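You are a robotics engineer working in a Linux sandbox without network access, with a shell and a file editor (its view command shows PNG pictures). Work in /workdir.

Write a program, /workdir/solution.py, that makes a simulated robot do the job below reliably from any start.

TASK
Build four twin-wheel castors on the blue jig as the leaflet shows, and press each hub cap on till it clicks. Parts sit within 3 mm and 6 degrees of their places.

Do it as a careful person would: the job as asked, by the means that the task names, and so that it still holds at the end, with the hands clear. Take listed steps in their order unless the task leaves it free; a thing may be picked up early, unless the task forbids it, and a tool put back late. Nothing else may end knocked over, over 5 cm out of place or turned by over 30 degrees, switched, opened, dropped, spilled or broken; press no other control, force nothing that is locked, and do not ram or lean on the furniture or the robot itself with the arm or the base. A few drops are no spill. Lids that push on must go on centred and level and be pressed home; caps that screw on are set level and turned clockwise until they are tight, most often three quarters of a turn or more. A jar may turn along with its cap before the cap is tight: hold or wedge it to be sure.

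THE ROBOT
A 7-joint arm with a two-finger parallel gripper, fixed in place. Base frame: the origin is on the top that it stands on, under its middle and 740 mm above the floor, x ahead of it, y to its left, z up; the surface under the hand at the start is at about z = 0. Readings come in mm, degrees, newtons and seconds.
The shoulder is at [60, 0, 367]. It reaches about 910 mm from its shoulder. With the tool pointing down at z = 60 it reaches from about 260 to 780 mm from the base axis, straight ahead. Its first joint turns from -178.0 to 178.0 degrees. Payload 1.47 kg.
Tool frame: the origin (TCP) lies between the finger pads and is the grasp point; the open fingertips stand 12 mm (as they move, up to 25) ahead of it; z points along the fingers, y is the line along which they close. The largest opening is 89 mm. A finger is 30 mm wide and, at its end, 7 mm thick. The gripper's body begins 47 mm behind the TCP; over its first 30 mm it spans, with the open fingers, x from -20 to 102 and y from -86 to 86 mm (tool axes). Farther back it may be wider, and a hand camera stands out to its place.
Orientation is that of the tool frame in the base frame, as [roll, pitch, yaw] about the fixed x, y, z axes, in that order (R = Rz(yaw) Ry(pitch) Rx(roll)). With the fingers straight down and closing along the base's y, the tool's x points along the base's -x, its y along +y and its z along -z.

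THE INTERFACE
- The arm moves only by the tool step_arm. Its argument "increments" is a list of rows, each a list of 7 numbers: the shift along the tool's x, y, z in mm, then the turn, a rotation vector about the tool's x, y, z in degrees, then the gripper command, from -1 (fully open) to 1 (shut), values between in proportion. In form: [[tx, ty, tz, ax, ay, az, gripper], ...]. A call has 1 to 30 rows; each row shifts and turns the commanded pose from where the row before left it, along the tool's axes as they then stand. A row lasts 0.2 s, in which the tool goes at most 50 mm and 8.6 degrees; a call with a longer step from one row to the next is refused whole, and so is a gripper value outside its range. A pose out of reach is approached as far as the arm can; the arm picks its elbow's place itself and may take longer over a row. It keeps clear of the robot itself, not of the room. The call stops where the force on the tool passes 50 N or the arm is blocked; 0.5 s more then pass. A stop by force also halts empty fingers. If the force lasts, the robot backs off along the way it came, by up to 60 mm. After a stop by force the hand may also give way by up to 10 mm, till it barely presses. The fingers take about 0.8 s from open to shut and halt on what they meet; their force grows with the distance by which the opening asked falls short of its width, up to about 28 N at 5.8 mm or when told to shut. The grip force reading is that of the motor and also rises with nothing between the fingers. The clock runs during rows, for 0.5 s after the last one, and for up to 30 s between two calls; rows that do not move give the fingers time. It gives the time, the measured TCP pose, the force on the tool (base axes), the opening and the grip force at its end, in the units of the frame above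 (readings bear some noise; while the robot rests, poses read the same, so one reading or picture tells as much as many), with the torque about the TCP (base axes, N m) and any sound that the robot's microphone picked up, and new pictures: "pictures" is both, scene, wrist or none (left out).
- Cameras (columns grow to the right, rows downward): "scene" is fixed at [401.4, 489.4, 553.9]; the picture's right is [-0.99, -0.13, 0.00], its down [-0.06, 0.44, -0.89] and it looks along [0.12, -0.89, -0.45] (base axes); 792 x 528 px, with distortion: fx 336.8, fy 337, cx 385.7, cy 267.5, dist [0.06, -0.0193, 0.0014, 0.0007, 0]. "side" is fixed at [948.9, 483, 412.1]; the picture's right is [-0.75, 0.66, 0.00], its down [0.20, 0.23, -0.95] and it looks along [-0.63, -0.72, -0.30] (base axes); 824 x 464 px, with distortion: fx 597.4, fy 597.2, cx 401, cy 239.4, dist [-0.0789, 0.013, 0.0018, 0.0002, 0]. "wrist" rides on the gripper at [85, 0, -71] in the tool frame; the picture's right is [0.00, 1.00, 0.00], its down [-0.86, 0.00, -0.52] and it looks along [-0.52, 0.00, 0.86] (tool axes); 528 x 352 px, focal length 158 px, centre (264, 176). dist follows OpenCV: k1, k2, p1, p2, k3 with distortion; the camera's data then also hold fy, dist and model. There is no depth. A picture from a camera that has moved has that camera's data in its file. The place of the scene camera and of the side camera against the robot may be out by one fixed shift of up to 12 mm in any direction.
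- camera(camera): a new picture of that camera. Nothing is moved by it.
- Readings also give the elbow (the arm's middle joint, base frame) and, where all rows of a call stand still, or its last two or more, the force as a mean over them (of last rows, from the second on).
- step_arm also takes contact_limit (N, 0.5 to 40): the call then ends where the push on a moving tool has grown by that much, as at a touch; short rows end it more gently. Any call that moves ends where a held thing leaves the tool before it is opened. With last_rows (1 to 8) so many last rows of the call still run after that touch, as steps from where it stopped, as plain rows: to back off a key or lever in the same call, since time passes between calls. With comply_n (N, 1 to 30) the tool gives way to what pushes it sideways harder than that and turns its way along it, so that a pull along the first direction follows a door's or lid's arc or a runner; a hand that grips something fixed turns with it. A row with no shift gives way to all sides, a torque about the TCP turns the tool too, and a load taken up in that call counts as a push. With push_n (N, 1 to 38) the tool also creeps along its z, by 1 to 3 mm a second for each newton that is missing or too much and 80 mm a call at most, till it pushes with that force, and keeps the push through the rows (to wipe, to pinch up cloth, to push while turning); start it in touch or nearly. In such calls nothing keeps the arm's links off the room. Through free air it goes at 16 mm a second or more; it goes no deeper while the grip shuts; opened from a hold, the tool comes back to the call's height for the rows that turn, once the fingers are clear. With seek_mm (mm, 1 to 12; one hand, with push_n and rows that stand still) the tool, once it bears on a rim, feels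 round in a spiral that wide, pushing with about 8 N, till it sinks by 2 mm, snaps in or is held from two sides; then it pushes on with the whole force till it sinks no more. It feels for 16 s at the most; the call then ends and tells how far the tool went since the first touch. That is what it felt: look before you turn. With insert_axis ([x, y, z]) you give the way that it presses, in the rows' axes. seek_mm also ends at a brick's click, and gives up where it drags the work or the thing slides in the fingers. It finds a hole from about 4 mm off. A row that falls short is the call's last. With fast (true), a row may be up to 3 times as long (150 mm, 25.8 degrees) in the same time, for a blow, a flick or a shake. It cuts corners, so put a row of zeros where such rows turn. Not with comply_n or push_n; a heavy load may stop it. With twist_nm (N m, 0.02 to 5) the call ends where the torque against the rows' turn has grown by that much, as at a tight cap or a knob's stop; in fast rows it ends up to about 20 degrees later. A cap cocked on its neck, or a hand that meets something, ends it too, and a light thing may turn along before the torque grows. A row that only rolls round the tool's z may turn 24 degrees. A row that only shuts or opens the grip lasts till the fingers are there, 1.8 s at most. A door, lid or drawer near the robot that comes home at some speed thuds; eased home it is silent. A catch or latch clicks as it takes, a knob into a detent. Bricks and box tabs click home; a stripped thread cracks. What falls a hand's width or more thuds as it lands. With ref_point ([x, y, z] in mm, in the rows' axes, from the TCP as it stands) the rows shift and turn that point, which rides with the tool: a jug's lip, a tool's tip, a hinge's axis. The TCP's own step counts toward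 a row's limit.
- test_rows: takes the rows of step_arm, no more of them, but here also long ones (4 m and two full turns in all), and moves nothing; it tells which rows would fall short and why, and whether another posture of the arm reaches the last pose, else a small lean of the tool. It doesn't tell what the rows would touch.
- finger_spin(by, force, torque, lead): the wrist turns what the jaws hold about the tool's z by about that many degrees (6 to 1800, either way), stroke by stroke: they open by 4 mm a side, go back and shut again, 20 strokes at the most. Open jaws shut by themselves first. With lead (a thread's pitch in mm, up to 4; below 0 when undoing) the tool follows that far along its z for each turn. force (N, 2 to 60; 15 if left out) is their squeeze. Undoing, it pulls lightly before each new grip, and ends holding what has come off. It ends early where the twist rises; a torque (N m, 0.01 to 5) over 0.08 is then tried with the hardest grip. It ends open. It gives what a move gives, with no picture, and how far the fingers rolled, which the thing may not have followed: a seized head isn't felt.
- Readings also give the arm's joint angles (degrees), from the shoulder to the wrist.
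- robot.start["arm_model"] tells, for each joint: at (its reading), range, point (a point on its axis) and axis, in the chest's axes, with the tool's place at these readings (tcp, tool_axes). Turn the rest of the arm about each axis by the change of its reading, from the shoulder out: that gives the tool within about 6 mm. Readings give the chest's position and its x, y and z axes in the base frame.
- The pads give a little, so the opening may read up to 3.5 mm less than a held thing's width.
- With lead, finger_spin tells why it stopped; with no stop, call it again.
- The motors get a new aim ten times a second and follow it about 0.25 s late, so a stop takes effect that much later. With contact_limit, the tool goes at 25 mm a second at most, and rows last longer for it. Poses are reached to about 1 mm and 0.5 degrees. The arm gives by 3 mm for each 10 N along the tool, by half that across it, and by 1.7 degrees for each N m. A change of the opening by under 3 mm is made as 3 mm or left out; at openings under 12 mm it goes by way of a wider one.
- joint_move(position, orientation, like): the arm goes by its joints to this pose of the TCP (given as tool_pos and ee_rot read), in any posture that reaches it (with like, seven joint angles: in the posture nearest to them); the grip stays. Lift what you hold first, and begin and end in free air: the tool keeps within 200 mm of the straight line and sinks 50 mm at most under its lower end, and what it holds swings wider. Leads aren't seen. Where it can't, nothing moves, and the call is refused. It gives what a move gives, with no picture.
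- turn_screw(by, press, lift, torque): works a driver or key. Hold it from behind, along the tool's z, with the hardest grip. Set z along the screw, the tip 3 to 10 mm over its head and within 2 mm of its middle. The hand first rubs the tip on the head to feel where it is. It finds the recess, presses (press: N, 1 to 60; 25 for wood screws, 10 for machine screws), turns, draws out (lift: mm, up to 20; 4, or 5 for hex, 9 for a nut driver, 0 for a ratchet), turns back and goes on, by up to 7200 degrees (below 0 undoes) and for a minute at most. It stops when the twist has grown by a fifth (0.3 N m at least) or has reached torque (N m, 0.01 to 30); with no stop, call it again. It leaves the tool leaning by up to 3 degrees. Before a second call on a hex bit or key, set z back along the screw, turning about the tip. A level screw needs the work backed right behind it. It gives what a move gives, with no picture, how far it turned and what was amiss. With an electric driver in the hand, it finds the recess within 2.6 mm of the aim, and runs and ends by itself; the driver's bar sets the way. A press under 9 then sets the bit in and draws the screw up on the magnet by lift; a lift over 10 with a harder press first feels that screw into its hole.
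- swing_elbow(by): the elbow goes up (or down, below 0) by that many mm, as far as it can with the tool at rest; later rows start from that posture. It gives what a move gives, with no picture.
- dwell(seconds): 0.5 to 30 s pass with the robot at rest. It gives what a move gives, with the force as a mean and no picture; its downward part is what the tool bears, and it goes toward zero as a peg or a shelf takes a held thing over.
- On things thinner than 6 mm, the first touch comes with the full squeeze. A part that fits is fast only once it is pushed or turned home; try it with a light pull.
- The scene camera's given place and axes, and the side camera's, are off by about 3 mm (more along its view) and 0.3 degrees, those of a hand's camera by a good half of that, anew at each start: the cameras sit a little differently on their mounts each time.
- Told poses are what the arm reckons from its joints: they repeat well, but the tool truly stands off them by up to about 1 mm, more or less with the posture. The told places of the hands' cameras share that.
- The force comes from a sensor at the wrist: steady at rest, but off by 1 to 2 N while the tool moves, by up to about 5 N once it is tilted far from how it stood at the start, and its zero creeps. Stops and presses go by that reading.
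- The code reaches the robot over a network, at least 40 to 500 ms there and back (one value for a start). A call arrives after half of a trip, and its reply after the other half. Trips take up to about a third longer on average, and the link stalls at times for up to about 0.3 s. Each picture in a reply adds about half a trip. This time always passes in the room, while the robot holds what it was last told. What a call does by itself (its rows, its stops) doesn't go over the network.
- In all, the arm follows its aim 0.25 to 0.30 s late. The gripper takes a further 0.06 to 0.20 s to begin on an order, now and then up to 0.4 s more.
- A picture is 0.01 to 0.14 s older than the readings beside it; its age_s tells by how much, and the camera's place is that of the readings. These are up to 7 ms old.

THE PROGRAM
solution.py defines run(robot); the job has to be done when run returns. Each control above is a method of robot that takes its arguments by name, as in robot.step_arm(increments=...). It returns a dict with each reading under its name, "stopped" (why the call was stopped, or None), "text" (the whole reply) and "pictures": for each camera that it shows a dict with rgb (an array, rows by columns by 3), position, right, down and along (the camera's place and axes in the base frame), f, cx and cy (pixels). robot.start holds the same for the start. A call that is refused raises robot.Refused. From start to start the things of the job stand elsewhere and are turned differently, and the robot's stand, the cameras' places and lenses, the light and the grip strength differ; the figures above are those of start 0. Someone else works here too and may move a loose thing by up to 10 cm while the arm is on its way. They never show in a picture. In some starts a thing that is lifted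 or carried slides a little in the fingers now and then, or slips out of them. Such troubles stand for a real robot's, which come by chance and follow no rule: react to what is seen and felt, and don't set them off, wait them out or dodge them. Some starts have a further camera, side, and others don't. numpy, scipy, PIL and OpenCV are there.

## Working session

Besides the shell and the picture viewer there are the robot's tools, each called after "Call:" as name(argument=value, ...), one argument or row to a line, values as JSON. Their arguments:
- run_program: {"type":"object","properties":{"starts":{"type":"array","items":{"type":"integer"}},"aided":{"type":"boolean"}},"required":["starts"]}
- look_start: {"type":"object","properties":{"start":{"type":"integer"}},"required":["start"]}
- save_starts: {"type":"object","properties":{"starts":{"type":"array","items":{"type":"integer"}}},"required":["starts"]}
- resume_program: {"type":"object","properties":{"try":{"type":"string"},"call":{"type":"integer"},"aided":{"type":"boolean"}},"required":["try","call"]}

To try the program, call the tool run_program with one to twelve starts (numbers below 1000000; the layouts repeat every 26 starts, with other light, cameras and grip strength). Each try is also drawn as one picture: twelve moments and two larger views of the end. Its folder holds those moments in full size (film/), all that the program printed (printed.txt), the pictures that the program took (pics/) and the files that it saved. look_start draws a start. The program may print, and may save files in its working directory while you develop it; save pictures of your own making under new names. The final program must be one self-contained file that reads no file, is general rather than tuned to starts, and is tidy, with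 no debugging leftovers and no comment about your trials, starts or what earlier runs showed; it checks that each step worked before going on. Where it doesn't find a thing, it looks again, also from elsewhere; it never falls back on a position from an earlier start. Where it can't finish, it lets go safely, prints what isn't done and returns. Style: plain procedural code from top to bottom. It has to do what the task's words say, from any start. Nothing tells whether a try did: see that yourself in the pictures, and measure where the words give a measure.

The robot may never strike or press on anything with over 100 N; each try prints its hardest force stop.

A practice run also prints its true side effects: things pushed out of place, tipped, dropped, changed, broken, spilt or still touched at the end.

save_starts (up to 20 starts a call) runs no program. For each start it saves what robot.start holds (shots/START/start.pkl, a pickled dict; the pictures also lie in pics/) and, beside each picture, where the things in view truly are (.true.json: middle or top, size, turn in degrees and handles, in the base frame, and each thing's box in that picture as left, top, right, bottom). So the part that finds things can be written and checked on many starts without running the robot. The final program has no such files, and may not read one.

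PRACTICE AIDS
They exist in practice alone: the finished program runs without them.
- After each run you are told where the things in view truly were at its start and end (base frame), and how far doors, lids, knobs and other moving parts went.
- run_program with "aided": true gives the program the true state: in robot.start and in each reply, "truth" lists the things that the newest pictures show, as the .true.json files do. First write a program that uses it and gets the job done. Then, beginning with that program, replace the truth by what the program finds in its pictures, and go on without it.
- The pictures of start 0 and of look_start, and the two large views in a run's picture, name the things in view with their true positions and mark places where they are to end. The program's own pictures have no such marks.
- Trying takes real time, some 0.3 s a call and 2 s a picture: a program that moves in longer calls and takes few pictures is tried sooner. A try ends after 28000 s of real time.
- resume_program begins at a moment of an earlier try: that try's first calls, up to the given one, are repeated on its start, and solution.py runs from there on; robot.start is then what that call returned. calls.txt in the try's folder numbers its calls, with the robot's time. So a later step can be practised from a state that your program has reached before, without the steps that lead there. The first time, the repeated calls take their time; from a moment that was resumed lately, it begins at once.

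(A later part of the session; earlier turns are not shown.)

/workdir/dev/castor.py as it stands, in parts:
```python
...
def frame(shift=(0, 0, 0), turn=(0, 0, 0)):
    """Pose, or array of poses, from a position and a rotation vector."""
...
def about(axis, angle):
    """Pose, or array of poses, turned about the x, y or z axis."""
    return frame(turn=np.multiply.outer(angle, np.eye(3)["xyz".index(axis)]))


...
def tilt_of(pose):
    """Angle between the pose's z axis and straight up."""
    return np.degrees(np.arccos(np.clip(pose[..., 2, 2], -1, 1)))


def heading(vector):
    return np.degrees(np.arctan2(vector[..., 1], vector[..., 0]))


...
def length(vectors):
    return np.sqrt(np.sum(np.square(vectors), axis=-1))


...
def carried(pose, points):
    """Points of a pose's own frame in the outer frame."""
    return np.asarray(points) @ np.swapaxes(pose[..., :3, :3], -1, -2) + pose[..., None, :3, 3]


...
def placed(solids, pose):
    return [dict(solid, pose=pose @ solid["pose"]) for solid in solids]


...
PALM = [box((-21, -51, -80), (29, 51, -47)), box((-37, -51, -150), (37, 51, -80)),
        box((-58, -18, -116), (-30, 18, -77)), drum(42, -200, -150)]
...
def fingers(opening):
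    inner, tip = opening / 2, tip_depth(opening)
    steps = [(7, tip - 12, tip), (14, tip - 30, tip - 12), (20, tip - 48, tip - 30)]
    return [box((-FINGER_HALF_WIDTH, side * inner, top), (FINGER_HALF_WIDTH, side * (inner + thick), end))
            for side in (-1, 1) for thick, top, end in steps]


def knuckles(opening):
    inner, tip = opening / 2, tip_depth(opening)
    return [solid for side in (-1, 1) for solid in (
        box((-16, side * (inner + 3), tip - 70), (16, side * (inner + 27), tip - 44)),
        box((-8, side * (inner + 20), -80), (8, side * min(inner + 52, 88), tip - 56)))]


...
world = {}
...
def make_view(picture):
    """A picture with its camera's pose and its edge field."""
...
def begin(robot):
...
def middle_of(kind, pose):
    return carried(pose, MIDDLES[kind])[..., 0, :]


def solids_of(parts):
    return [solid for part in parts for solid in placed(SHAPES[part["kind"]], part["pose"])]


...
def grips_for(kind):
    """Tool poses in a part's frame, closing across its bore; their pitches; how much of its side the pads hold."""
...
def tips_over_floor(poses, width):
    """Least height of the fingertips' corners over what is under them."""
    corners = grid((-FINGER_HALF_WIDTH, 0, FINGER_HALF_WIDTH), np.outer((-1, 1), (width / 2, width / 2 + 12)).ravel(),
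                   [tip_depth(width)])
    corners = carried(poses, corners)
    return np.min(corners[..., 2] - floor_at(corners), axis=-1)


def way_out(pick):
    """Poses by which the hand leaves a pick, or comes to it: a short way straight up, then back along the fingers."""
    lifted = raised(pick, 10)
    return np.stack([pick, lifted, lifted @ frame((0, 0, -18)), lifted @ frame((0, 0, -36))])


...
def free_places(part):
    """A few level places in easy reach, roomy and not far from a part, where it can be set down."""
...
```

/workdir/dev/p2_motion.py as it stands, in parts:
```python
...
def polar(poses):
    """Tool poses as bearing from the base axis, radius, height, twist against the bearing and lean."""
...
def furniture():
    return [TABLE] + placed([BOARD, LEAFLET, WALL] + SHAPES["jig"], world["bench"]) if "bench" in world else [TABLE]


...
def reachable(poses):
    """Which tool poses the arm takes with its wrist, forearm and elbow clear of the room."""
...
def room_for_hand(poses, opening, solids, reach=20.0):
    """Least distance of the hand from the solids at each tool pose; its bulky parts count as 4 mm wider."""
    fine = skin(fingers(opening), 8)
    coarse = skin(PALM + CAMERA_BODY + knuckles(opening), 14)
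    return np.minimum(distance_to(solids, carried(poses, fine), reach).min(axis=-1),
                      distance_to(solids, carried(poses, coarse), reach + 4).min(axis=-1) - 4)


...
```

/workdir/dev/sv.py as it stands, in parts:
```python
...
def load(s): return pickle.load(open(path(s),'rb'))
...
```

```bash
cd /workdir/runs; for s in 22 10 17; do echo == $s; grep -B2 -A0 "TROUBLE" 020_start$s/log.txt | cut -c1-190 | head -24; grep "SLID\|REFUSED" 020_start$s/log.txt | cut -c1-200; done; grep "insp\|STOCK" 020_start5/log.txt | head -8; grep -h "out of reach" 020_start*/replies.txt | cut -c1-400
```

```text
== 22
 693.1 v70 grip cap 24.0 28.1 [-0.3  0.1  0. ] [-0.2 -0.3  0. ]
 700.8 v71 held cap [0.28 0.39] [ 0.1  0.1 -0. ] [ 4.9  0.4 -2.4] [0.  0.2 0. ] [  0.  -30.1  -0.2] SLID
 703.8 v71 TROUBLE the arm stopped early (short of its aim)
 706.2 v71 TROUBLE no clear way
 708.0 v71 TROUBLE no clear way
 709.8 v71 TROUBLE no clear way
--
 891.0 v95 touch [ 0.3  1.6 -5.7] [-0.5  0.   0.7] lean 10
 891.0 v95 press [ 0.3  1.6 -5.7] [ 0.1  0.5 -5.9] [-0.5  0.   0.7] 
 893.1 v95 TROUBLE the cap did not click
--
1059.8 v119 touch [ 0.5  1.  -5.8] [-0.3 -0.1  1.1] lean 10
1059.8 v119 press [ 0.5  1.  -5.8] [ 0.2  0.3 -5.9] [-0.3 -0.1  1.1] 
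1062.0 v119 TROUBLE the cap did not click
--
1226.9 v143 touch [ 0.   0.4 -5.1] [-0.3  0.3  0.1] lean 10
1226.9 v143 press [ 0.   0.4 -5.1] [ 0.   0.1 -5.7] [-0.3  0.3  0.1] 
1229.0 v143 TROUBLE the cap did not click
--
1390.9 v167 touch [-0.6  0.5 -5.3] [-0.3 -0.1 -0.1] lean 10
1390.9 v167 press [-0.6  0.5 -5.3] [-0.2  0.2 -5.8] [-0.3 -0.1 -0.1] 
1393.0 v167 TROUBLE the cap did not click
--
1557.0 v191 touch [ 0.4 -0.7 -4.9] [-0.4 -0.1  0. ] lean 10
 635.7 v65 held wheel [0.6  0.73] [-0.7  0.4 -0. ] [ 1.3  0.5 -1.6] [ 0.  -0.1  0. ] [-0.  -4.6 -0. ] SLID | true-est [-1.2, -1.1, -0.4]
 700.8 v71 held cap [0.28 0.39] [ 0.1  0.1 -0. ] [ 4.9  0.4 -2.4] [0.  0.2 0. ] [  0.  -30.1  -0.2] SLID
== 10
 682.0 v73 track wheel 0.8 [ 0.7  0.5 -0. ] [ 0. -0.  0.] | true-est [-0.0, -0.4, 0.3]
 689.6 v73 grip wheel 48.7 28.1 [ 0.2 -0.6  0.1] [ 0.4 -0.   0.3]
 694.7 v73 TROUBLE the arm stopped early (the held thing left the tool; the commanded pose is now the measured one)
--
1036.7 v119 track wheel 0.81 [ 0.1 -0.2 -0. ] [0.3 0.  0. ] | true-est [0.2, -0.3, 1.1]
1043.4 v119 grip wheel 49.6 27.9 [-0.1  0.2  0.2] [ 0.1  0.1 -0.4]
1050.6 v119 TROUBLE the arm stopped early (the held thing left the tool; the commanded pose is now the measured one)
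--
1329.6 v155 touch [ 0.4  0.2 -5.1] [-0.2 -0.1  0.5] lean 0
1329.6 v155 press [ 0.4  0.2 -5.1] [ 0.1  0.1 -5.7] [-0.2 -0.1  0.5] thud
1331.7 v155 TROUBLE the cap did not click
--
1581.2 v188 touch [ 0.1 -1.1 -5.4] [-0.1  0.2  0.2] lean 0
1581.2 v188 press [ 0.1 -1.1 -5.4] [ 0.  -0.3 -5.8] [-0.1  0.2  0.2] thud
1583.2 v188 TROUBLE the cap did not click
--
1838.3 v221 touch [ 0.3  0.  -5.6] [-0.6  0.   2.9] lean 0
1838.3 v221 press [ 0.3  0.  -5.6] [ 0.  0. -6.] [-0.6  0.   2.9] thud
1840.4 v221 TROUBLE the cap did not click
--
2115.9 v257 touch [-0.4  1.6 -5.5] [ 0.2 -0.2  0. ] lean 0
2115.9 v257 press [-0.4  1.6 -5.5] [-0.1  0.5 -5.8] [ 0.2 -0.2  0. ] thud
2118.0 v257 TROUBLE the cap did not click
--
REFUSED joint it found no way there; nothing moved
 364.6 v43 held pin [0.25 0.53] [-0.1  0.4 -0. ] [-8.2  0.4  0.5] [ 0.  -0.1 -0. ] [-0.   7.8  0.1] SLID | true-est [3.1, -0.3, -13.1]
 371.7 v44 held pin [0.04 0.42] [0.2 0.  0. ] [11.5  0.   0.1] [-0. -0.  0.] [ 0.  -6.1 -0. ] SLID | true-est [-2.9, 0.5, 0.3]
 527.5 v59 held body [0.39 0.52] [ 0.   0.2 -0. ] [ 3.3  0.2 -2.5] [-0.1  0.6  0.5] [ 0.1 -0.4  0.2] SLID | true-est [-1.8, -0.8, 2.5]
REFUSED joint it found no way there; nothing moved
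REFUSED joint it found no way there; nothing moved
REFUSED joint it found no way there; nothing moved
REFUSED joint it found no way there; nothing moved
REFUSED joint it found no way there; nothing moved
REFUSED joint it found no way there; nothing moved
== 17
 801.0 v67 track wheel 0.79 [ 0.8  1.4 -0. ] [0. 0. 0.] | true-est [1.5, 1.1, 0.3]
 809.1 v67 grip wheel 50.5 27.6 [ 0.1 -0.2  0.4] [ 0.5 -0.  -0.7]
 816.9 v67 TROUBLE the arm stopped early (the held thing left the tool; the commanded pose is now the measured one)
--
1012.3 v91 touch [ 1.2  0.1 -5. ] [-0.3  0.1  0.7] lean 20
1012.3 v91 press [ 1.2  0.1 -5. ] [ 1.2  0.1 -5. ] [-0.3  0.1  0.7] 
1014.6 v91 TROUBLE the cap did not click
--
1212.6 v115 touch [ 0.9 -0.3 -5. ] [ 0.  -0.1  0.6] lean 20
1212.6 v115 press [ 0.9 -0.3 -5. ] [ 0.9 -0.3 -5. ] [ 0.  -0.1  0.6] 
1214.9 v115 TROUBLE the cap did not click
--
1408.1 v139 touch [ 1.  -1.4 -5. ] [-0.2  0.1  1.1] lean 20
1408.1 v139 press [ 1.  -1.4 -5. ] [ 1.  -1.4 -5. ] [-0.2  0.1  1.1] 
1410.5 v139 TROUBLE the cap did not click
--
1602.9 v163 touch [ 0.5 -0.4 -5.1] [-0.1  0.2  1. ] lean 20
1602.9 v163 press [ 0.5 -0.4 -5.1] [ 0.5 -0.4 -5.1] [-0.1  0.2  1. ] 
1605.4 v163 TROUBLE the cap did not click
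--
1801.8 v187 touch [ 1.1 -0.8 -5. ] [-0.2 -0.2  0.7] lean 20
1801.8 v187 press [ 1.1 -0.8 -5. ] [ 1.1 -0.8 -5. ] [-0.2 -0.2  0.7] 
1805.0 v187 TROUBLE the cap did not click
 537.9 v47 held body [0.46 0.57] [ 0.7  0.2 -0. ] [ 4.9  0.  -2.6] [-0.1 -0.2  0.4] [ 0.  -2.3  0.8] SLID | true-est [-2.9, 0.2, 2.3]
 739.7 v62 held wheel [0.56 0.74] [-0.6 -0.1 -0. ] [ 2.4 -0.1 -3.6] [ 0.   0.1 -0. ] [ 0.  -0.6 -0. ] SLID | true-est [-0.5, 0.2, 1.1]
 124.5 v17 insp pin 0.57 -> pin 0.61 tilt 99.0 [-29. 415.   8.]
 124.5 v17 STOCK lacking [0, 0, 0, 0] fix [-0.4 -0.3  1.2]
 430.8 v56 insp pin 0.58 -> pin 0.63 tilt 99.0 [-29. 415.   8.]
 430.8 v56 STOCK lacking [0, 0, 0, 0] fix [-0.4 -0.3  1.2]
 618.6 v83 insp pin 0.54 -> pin 0.62 tilt 99.0 [-29. 415.   8.]
 618.6 v83 STOCK lacking [0, 0, 0, 0] fix [-0.4 -0.3  1.2]
 808.3 v110 insp pin 0.54 -> pin 0.61 tilt 99.0 [-28. 415.   8.]
 808.3 v110 STOCK lacking [0, 0, 0, 0] fix [-0.4 -0.3  1.2]
 703.8 rows 4 {} pos [224.4, 117.4, 120.1] F [0.4, 0.3, -0.5] gap 24.0 J [75.6, -48.7, -73.1, 180.9, -80.0, 44.7, 51.2] stop None {'out of reach, approached as far as the arm can': 'row 3 (row 3: joint 4 at its end (1 is at the shoulder); short by 3.0 mm and 7.0 degrees)'}
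```

```bash
cd /workdir/runs; grep -A9 "PLAN 3 pin" 020_start10/log.txt | cut -c1-200; cat > ../dev/t_slide.py <<'E'
import sys,pickle,glob
from castor import *
np.set_printoptions(suppress=True,linewidth=200)
N={'pin':'axle pin','wheel':'orange wheel','body':'castor body'}
for f in sys.argv[1:]:
    d=pickle.load(open(f+'/dev.pkl','rb')); last=None
    for i,r in enumerate(d['raw']):
        h=r['held']
        if h is None or h['kind']=='cap' or not r['truth']: last=None; continue
        if last is None: last=h['pose']
        P=r['tool']@last; m=carried(P,(14.9,-0.7,9))[0] if h['kind']=='body' else middle_of(h['kind'],P)
        T=[x for x in r['truth'] if x['name']==N[h['kind']]]
        t=min(T,key=lambda x:length(x['centre']-m)); e=(t['centre']-m)@r['tool'][:3,:3]
        if length(e)>1.8 or abs(t['tilt']-tilt_of(P))>2.5: print(f[-7:],i,h['kind'],'tool-frame',e.round(1),'tilt',t['tilt'],round(tilt_of(P)),'lean',round(180-tilt_of(r['tool'])),'gap',r['gap'])
E
cd ../dev; python t_slide.py ../runs/020_*; grep -h "check cap\|check wheel" ../runs/020_start22/log.txt | tail -n 12 | cut -c1-100
```

```text
 344.6 v41 PLAN 3 pin [771. 244.   9.] cost 20.6 [ -4.  -1. -10.] [  7.   1. -10.]
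 352.6 v42 track pin 0.56 [-0.3 -0.5 -0. ] [-0.  0.  0.] | true-est [-1.1, -0.3, 0.0]
 358.7 v42 grip pin 8.1 27.6 [0.2 0.3 0.4] [-0.1  0.2 -0.2]
 364.6 v43 held pin [0.25 0.53] [-0.1  0.4 -0. ] [-8.2  0.4  0.5] [ 0.  -0.1 -0. ] [-0.   7.8  0.1] SLID | true-est [3.1, -0.3, -13.1]
 369.0 v43 feel [ 0.5 -0.1 13.2] [-0.6 -0.1  1.6]
 371.7 v44 held pin [0.04 0.42] [0.2 0.  0. ] [11.5  0.   0.1] [-0. -0.  0.] [ 0.  -6.1 -0. ] SLID | true-est [-2.9, 0.5, 0.3]
 372.9 v44 pocket [-0.18 -0.26] 0.69
 376.1 v44 tap [-0.45  0.07  1.22] F [ 0.   0.  -0.1] c [-0. -0.  0.]
 377.6 v44 seated [-0.35 -0.13 -0.78] [0.  0.1 0.6]
 380.9 v45 check pin 0.63 [-0.  -0.5  0. ] [-0.  0.  0.] | true-est [-0.5, -0.6, 0.0]
start10 36 pin tool-frame [ 2.2  0.4 -1. ] tilt 1 0 lean 1 gap 8.1
start10 43 pin tool-frame [-1.2  0.  12.9] tilt 2 0 lean 10 gap 8.1
start10 44 pin tool-frame [-1.8  0.7 13.4] tilt 9 8 lean 3 gap 8.1
start10 68 body tool-frame [-2.7  0.6  0.7] tilt 0 0 lean 10 gap 45.3
start17 47 body tool-frame [-1.8  0.5  0.4] tilt 0 0 lean 21 gap 45.5
start17 50 body tool-frame [-2.8  0.6  0.7] tilt 0 0 lean 20 gap 46.1
start17 62 wheel tool-frame [-0.9  0.2  3. ] tilt 0 0 lean 20 gap 49.6
start22 19 pin tool-frame [ 2.2 -0.3 -1.2] tilt 0 0 lean 10 gap 7.9
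start22 23 pin tool-frame [ 2.9  0.2 -0.3] tilt 1 0 lean 1 gap 7.9
start22 24 pin tool-frame [ 2.4 -0.4  0.1] tilt 0 1 lean 1 gap 7.9
start22 27 pin tool-frame [ 1.4 -0.6  2.2] tilt 0 0 lean 10 gap 7.9
start22 28 pin tool-frame [1.6 0.3 1.8] tilt 1 1 lean 11 gap 7.9
start22 31 pin tool-frame [2.8 0.2 0. ] tilt 0 0 lean 0 gap 7.9
start22 32 pin tool-frame [ 2.8 -0.3  0.1] tilt 1 0 lean 1 gap 7.9
start22 53 body tool-frame [ 0.9 -1.7  0.1] tilt 0 0 lean 0 gap 45.1
start22 56 body tool-frame [ 0.5  2.2 -0.1] tilt 0 0 lean 0 gap 45.1
start22 65 wheel tool-frame [ 1.3 -0.7  1.7] tilt 4 0 lean 20 gap 48.8
start22 68 wheel tool-frame [ 2.  -0.3  0.1] tilt 0 0 lean 0 gap 49.3
_start5 19 pin tool-frame [ 1.7 -0.9  0.4] tilt 0 0 lean 10 gap 8.1
_start5 27 pin tool-frame [ 1.8  0.1 -0.8] tilt 1 0 lean 10 gap 8.1
1252.1 v146 check cap 0.56 [ 0.6 -0.4 -0. ] [ 0. -0. -0.]
1272.6 v149 check cap 0.54 [ 0.3  0.3 -0. ] [-0. -0. -0.]
1294.8 v152 check cap 0.49 [ 0.1  0.3 -0. ] [ 0. -0. -0.]
1316.8 v155 check cap 0.56 [-0.  -0.4 -0. ] [0. 0. 0.]
1415.8 v170 check cap 0.55 [ 0.6 -0.4  0. ] [ 0. -0. -0.]
1437.9 v173 check cap 0.55 [ 0.2  0.3 -0. ] [-0.  0. -0.]
1460.0 v176 check cap 0.51 [ 0.1  0.3 -0. ] [-0.  0. -0.]
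1481.3 v179 check cap 0.55 [ 0.3 -0.4 -0. ] [ 0. -0.  0.]
1582.1 v194 check cap 0.49 [ 0.5 -0.3 -0. ] [ 0. -0. -0.]
1604.2 v197 check cap 0.54 [ 0.   0.1 -0. ] [-0. -0. -0.]
1627.1 v200 check cap 0.51 [-0.   0.4 -0. ] [ 0. -0. -0.]
1647.4 v203 check cap 0.53 [ 0.4 -0.5 -0. ] [ 0. -0. -0.]
```

```bash
cd /workdir/runs; grep "true-est" 020_start22/log.txt | head -40 | sed -E 's/^ *[0-9.]+ (v[0-9]+ [a-z]+ [a-z]+) .*\| true-est/\1/' | paste - - - - ; grep -h "check cap" 020_start10/log.txt | head -5;  grep -h "check cap" 020_start17/log.txt | head -5; grep -h "held cap" 020_start*/log.txt; tail -n 3 020_start5/log.txt
```

```text
v18 track pin [-1.6, -0.9, -0.0]	v19 held pin [-2.8, -0.9, 0.8]	v20 held pin [-2.4, -0.9, 1.0]	v21 check pin [-2.7, -0.8, 0.0]
v22 track pin [-2.8, -0.9, -0.0]	v23 held pin [-2.2, -0.0, 0.3]	v24 held pin [-2.0, -0.9, 0.9]	v25 check pin [-2.6, -1.3, 0.0]
v26 track pin [-1.4, -0.5, -0.0]	v27 held pin [-0.4, -1.4, -2.4]	v28 held pin [-2.5, -0.6, 1.1]	v29 check pin [-2.8, -0.9, 0.0]
v30 track pin [-2.5, -0.4, -0.0]	v31 held pin [-2.5, -0.3, -0.0]	v32 held pin [-2.6, -0.9, 0.6]	v33 check pin [-2.5, -0.8, 0.0]
v34 track wheel [-1.0, -1.2, 0.3]	v35 held wheel [-1.4, -0.9, 0.1]	v36 check wheel [-1.2, -0.9, 1.3]	v37 track wheel [-1.1, -0.9, 0.3]
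v38 held wheel [-1.1, -0.6, -0.2]	v39 check wheel [-2.0, -1.0, 1.3]	v40 track wheel [-1.5, -1.0, 0.2]	v41 held wheel [-1.0, -0.7, -0.3]
v42 check wheel [-1.0, -1.0, 1.3]	v43 track wheel [-1.1, -0.7, 0.3]	v44 held wheel [-0.9, -0.8, -0.2]	v45 check wheel [-1.9, -0.5, 1.3]
v46 track body [-1.7, -1.2, 0.0]	v47 held body [0.3, 0.7, 0.4]	v48 check body [0.5, 1.2, 0.4]	v49 track body [-1.2, 0.3, 0.0]
v50 held body [-0.7, 0.4, -0.3]	v51 check body [-1.1, 0.3, 0.4]	v52 track body [-1.2, -1.3, -0.0]	v53 held body [-0.7, -2.2, -0.0]
v54 check body [-1.0, -2.4, 0.4]	v55 track body [-1.0, 2.0, 0.0]	v56 held body [-0.0, 1.8, 0.2]	v57 check body [-0.2, 2.3, 0.4]
 717.8 v76 check cap 0.47 [ 0.4  0.1 -0. ] [-0. -0. -0.]
1072.2 v122 check cap 0.46 [ 0.3  0.2 -0. ] [-0.  0. -0.]
1093.1 v125 check cap 0.5 [-0.5 -0.4 -0. ] [ 0. -0. -0.]
1093.1 v125 check cap 0.5 [-0.5 -0.4 -0. ] [ 0. -0. -0.]
1114.9 v128 check cap 0.49 [-0.5  0.2 -0. ] [-0.  0. -0.]
 849.4 v70 check cap 0.51 [-0.2 -0.5 -0. ] [ 0. -0. -0.]
 849.4 v70 check cap 0.51 [-0.2 -0.5 -0. ] [ 0. -0. -0.]
 868.1 v73 check cap 0.46 [ 0.8  1.5 -0. ] [ 0.  0. -0.]
 892.4 v76 check cap 0.44 [ 0.1  0.2 -0. ] [-0.  0.  0.]
1048.1 v94 check cap 0.5 [-0.4 -0.6 -0. ] [-0. -0. -0.]
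 700.8 v71 held cap [0.28 0.39] [ 0.1  0.1 -0. ] [ 4.9  0.4 -2.4] [0.  0.2 0. ] [  0.  -30.1  -0.2] SLID
 997.5 v137 insp pin 0.55 -> pin 0.62 tilt 99.0 [-29. 416.   8.]
 997.5 v137 STOCK lacking [0, 0, 0, 0] fix [-0.4 -0.3  1.2]
 997.5 v137 TROUBLE no pin can be reached
```

```bash
cd /workdir/runs; grep -A1 "v59 held body" 020_start10/log.txt | cut -c1-170; grep -A1 "v47 held body\|v62 held wheel" 020_start17/log.txt | cut -c1-170; cd ../dev; cat > rl.py <<'E'
import pickle, numpy as np, castor as C
from castor import *
np.set_printoptions(suppress=True,linewidth=200)
class R: pass
def load(run):
    d=pickle.load(open(f'/workdir/runs/{run}/dev.pkl','rb')); r=R(); r.start=d['start']; begin(r)
    world['bench']=d['bench']; world['camera_fix']=d['fix']; return d
def view(d,i):
    r=d['raw'][i]; v=make_view(r['pic']); v['pose']=v['pose']@d['fix']; v['hand']=placed(PALM+fingers(r['gap'])+knuckles(r['gap']),r['tool']); return v
E
cat > t_b.py <<'E'
from rl import *
import time
d=load('020_start5'); world['loose']=d['stocks'][-1][1]; world['stacks']=d['stacks']
part=[p for p in world['loose'] if p['kind']=='pin'][0]; print(part['pose'].round(2)); print(list(free_places(part)))
kind,pose,width='pin',part['pose'],8
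goal=frame(next(free_places(part)))
grips,pitch,hold=grips_for(kind)
usable=(np.abs(pitch)<=70)&(hold>=4.5)&(tips_over_floor(goal@grips,width)>2.4); print(usable.sum())
grips,pitch,hold=grips[usable],pitch[usable],hold[usable]
yaws=heading(pose[2,:2])+np.arange(0,360,15)
picks=pose@about('z',yaws)[:,None]@grips
a,b,c=(tips_over_floor(picks,width)>2.4),(np.abs(picks[...,2,1])<0.2),(picks[...,2,2]<-0.3)
print(a.sum(),b.sum(),c.sum(),(b&c).sum(),(a&b&c).sum(),np.unique(pitch[(a&b&c).any(0)]))
for p in np.unique(pitch):
    m=b&c&(pitch==p)
    if m.any(): print(p,tips_over_floor(picks,width)[m].max().round(1))
E
python t_b.py
```

```text
 527.5 v59 held body [0.39 0.52] [ 0.   0.2 -0. ] [ 3.3  0.2 -2.5] [-0.1  0.6  0.5] [ 0.1 -0.4  0.2] SLID | true-est [-1.8, -0.8, 2.5]
 535.8 v59 thread body [ 0.3  0.2 -2.1] [-0.2 -0.1  0.8] True 
 537.9 v47 held body [0.46 0.57] [ 0.7  0.2 -0. ] [ 4.9  0.  -2.6] [-0.1 -0.2  0.4] [ 0.  -2.3  0.8] SLID | true-est [-2.9, 0.2, 2.3]
 547.3 v47 thread body [-1.1  1.  -1.8] [-0.5 -0.2  0.9] True 
--
 739.7 v62 held wheel [0.56 0.74] [-0.6 -0.1 -0. ] [ 2.4 -0.1 -3.6] [ 0.   0.1 -0. ] [ 0.  -0.6 -0. ] SLID | true-est [-0.5, 0.2, 1.1]
 747.8 v62 thread wheel [ 0.2  0.3 -0.5] [-0.5 -0.4  1.1] True 
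[[ -0.    -1.     0.   251.3 ]
 [ -0.16   0.     0.99 555.98]
 [ -0.99  -0.    -0.16  12.47]
 [  0.     0.     0.     1.  ]]
[array([ 39.99073066, 510.26523152,   0.        ]), array([-20.10938617, 430.34041712,   0.        ]), array([ -0.23460666, 330.31545454,   0.        ]), array([259.96551725, 489.9897966 ,   9.        ])]
2045
2656 4090 9038 1310 28 [-70. -60. -50. -40. -30.  30.  40.  50.  60.  70.]
-70.0 3.9
-60.0 3.4
-50.0 3.1
-40.0 2.9
-30.0 4.4
30.0 4.4
40.0 2.9
50.0 3.1
60.0 3.4
70.0 3.9
```

```bash
cd /workdir/dev; cat >> t_b.py <<'E'
ok=a&b&c; rows,cols=np.nonzero(ok); P=picks[rows,cols]
things=STAND+furniture()[2:4]+solids_of(sum(world['stacks'],world['loose']))
W=way_out(P); floors=furniture()[:2]+furniture()[4:]
for k in range(len(P)):
    print(pitch[cols[k]],hold[cols[k]].round(1),grips[cols[k]][:3,3].round(),polar(P[k]).round(),reachable(W[:,k]),[room_for_hand(w[None],22,things,12)[0].round(1) for w in W[:,k]],room_for_hand(P[k][None],22,floors,5).round(1))
E
python t_b.py | tail -n 28 | sed 's/np.float64//g'
```

```text
-30.0 7.4 [21.  0. 34.] [  72.  623.   28. -162.  -21.   66.] [False False False False] [(7.0), (8.0), (12.0), (12.0)] [-2.7]
-30.0 8.4 [20.  0. 33.] [  72.  622.   27. -162.  -21.   66.] [False False False False] [(7.0), (7.8), (12.0), (12.0)] [-3.]
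-30.0 9.6 [20.  0. 32.] [  72.  621.   27. -162.  -21.   66.] [False False False False] [(6.6), (7.7), (12.0), (12.0)] [-3.4]
-30.0 10.9 [19.  0. 32.] [  72.  621.   27. -162.  -21.   66.] [False False False False] [(5.9), (7.5), (12.0), (12.0)] [-3.8]
-70.0 9.0 [24.  0. 30.] [  72.  620.   32. -162.   -9.   28.] [False False False False] [(3.2), (7.5), (12.0), np.int64(12)] [2.2]
-70.0 5.4 [25. -0. 27.] [  72.  617.   33. -162.   -9.   28.] [False False False False] [(1.1), (8.1), (12.0), np.int64(12)] [3.7]
-70.0 8.4 [24. -0. 27.] [  72.  617.   32. -162.   -9.   28.] [False False False False] [(0.6), (7.4), (12.0), np.int64(12)] [2.8]
-60.0 5.6 [25.  0. 32.] [  72.  622.   32. -162.  -12.   37.] [False False False False] [(4.3), (8.4), (12.0), np.int64(12)] [3.3]
-60.0 7.4 [24.  0. 31.] [  72.  621.   32. -162.  -12.   37.] [False False False False] [(3.5), (8.0), (12.0), np.int64(12)] [2.5]
-50.0 5.9 [25.  0. 36.] [  72.  626.   31. -162.  -15.   47.] [False False False False] [(7.0), (8.2), (12.0), np.int64(12)] [3.]
-50.0 7.4 [24.  0. 36.] [  72.  625.   30. -162.  -15.   47.] [False False False False] [(7.0), (7.9), (12.0), np.int64(12)] [2.3]
-40.0 6.4 [23.  0. 40.] [  72.  629.   29. -163.  -18.   56.] [False False False False] [(7.0), (8.1), (12.0), np.int64(12)] [2.8]
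-30.0 8.2 [21.  0. 44.] [  72.  633.   26. -163.  -21.   66.] [False False False False] [(7.0), (8.0), (12.0), (12.0)] [-4.2]
-30.0 8.9 [20.  0. 43.] [  72.  632.   26. -163.  -21.   66.] [False False False False] [(7.0), (7.8), (12.0), (12.0)] [-4.6]
30.0 7.4 [-21.   0.  34.] [ 72. 623.  28.  18. -21.  66.] [False False False False] [(7.0), (8.0), (12.0), (12.0)] [-47.2]
30.0 8.4 [-20.   0.  33.] [ 72. 622.  27.  18. -21.  66.] [False False False False] [(7.0), (7.8), (12.0), (12.0)] [-47.5]
30.0 9.6 [-20.   0.  32.] [ 72. 621.  27.  18. -21.  66.] [False False False False] [(6.6), (7.7), (12.0), (12.0)] [-47.9]
30.0 10.9 [-19.   0.  32.] [ 72. 621.  27.  18. -21.  66.] [False False False False] [(5.9), (7.5), (12.0), (12.0)] [-48.2]
30.0 8.2 [-21.   0.  44.] [ 72. 633.  26.  17. -21.  66.] [False False False False] [(7.0), (8.0), (12.0), (12.0)] [-48.7]
30.0 8.9 [-20.   0.  43.] [ 72. 632.  26.  17. -21.  66.] [False False False False] [(7.0), (7.8), (12.0), (12.0)] [-49.1]
40.0 6.4 [-23.   0.  40.] [ 72. 629.  29.  17. -18.  56.] [False False False False] [(7.0), (8.1), (12.0), np.int64(12)] [-24.2]
50.0 5.9 [-25.   0.  36.] [ 72. 626.  31.  18. -15.  47.] [False False False False] [(7.0), (8.2), (12.0), np.int64(12)] [-3.2]
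50.0 7.4 [-24.   0.  36.] [ 72. 625.  30.  18. -15.  47.] [False False False False] [(7.0), (7.9), (12.0), np.int64(12)] [-3.9]
60.0 5.6 [-25.   0.  32.] [ 72. 622.  32.  18. -12.  37.] [False False False False] [(4.3), (8.4), (12.0), np.int64(12)] [3.3]
60.0 7.4 [-24.   0.  31.] [ 72. 621.  32.  18. -12.  37.] [False False False False] [(3.5), (8.0), (12.0), np.int64(12)] [2.5]
70.0 9.0 [-24.   0.  30.] [ 72. 620.  32.  18.  -9.  28.] [False False False False] [(3.2), (7.5), (12.0), np.int64(12)] [2.2]
70.0 5.4 [-25.  -0.  27.] [ 72. 617.  33.  18.  -9.  28.] [False False False False] [(1.1), (8.1), (12.0), np.int64(12)] [3.7]
70.0 8.4 [-24.  -0.  27.] [ 72. 617.  32.  18.  -9.  28.] [False False False False] [(0.6), (7.4), (12.0), np.int64(12)] [2.8]
```

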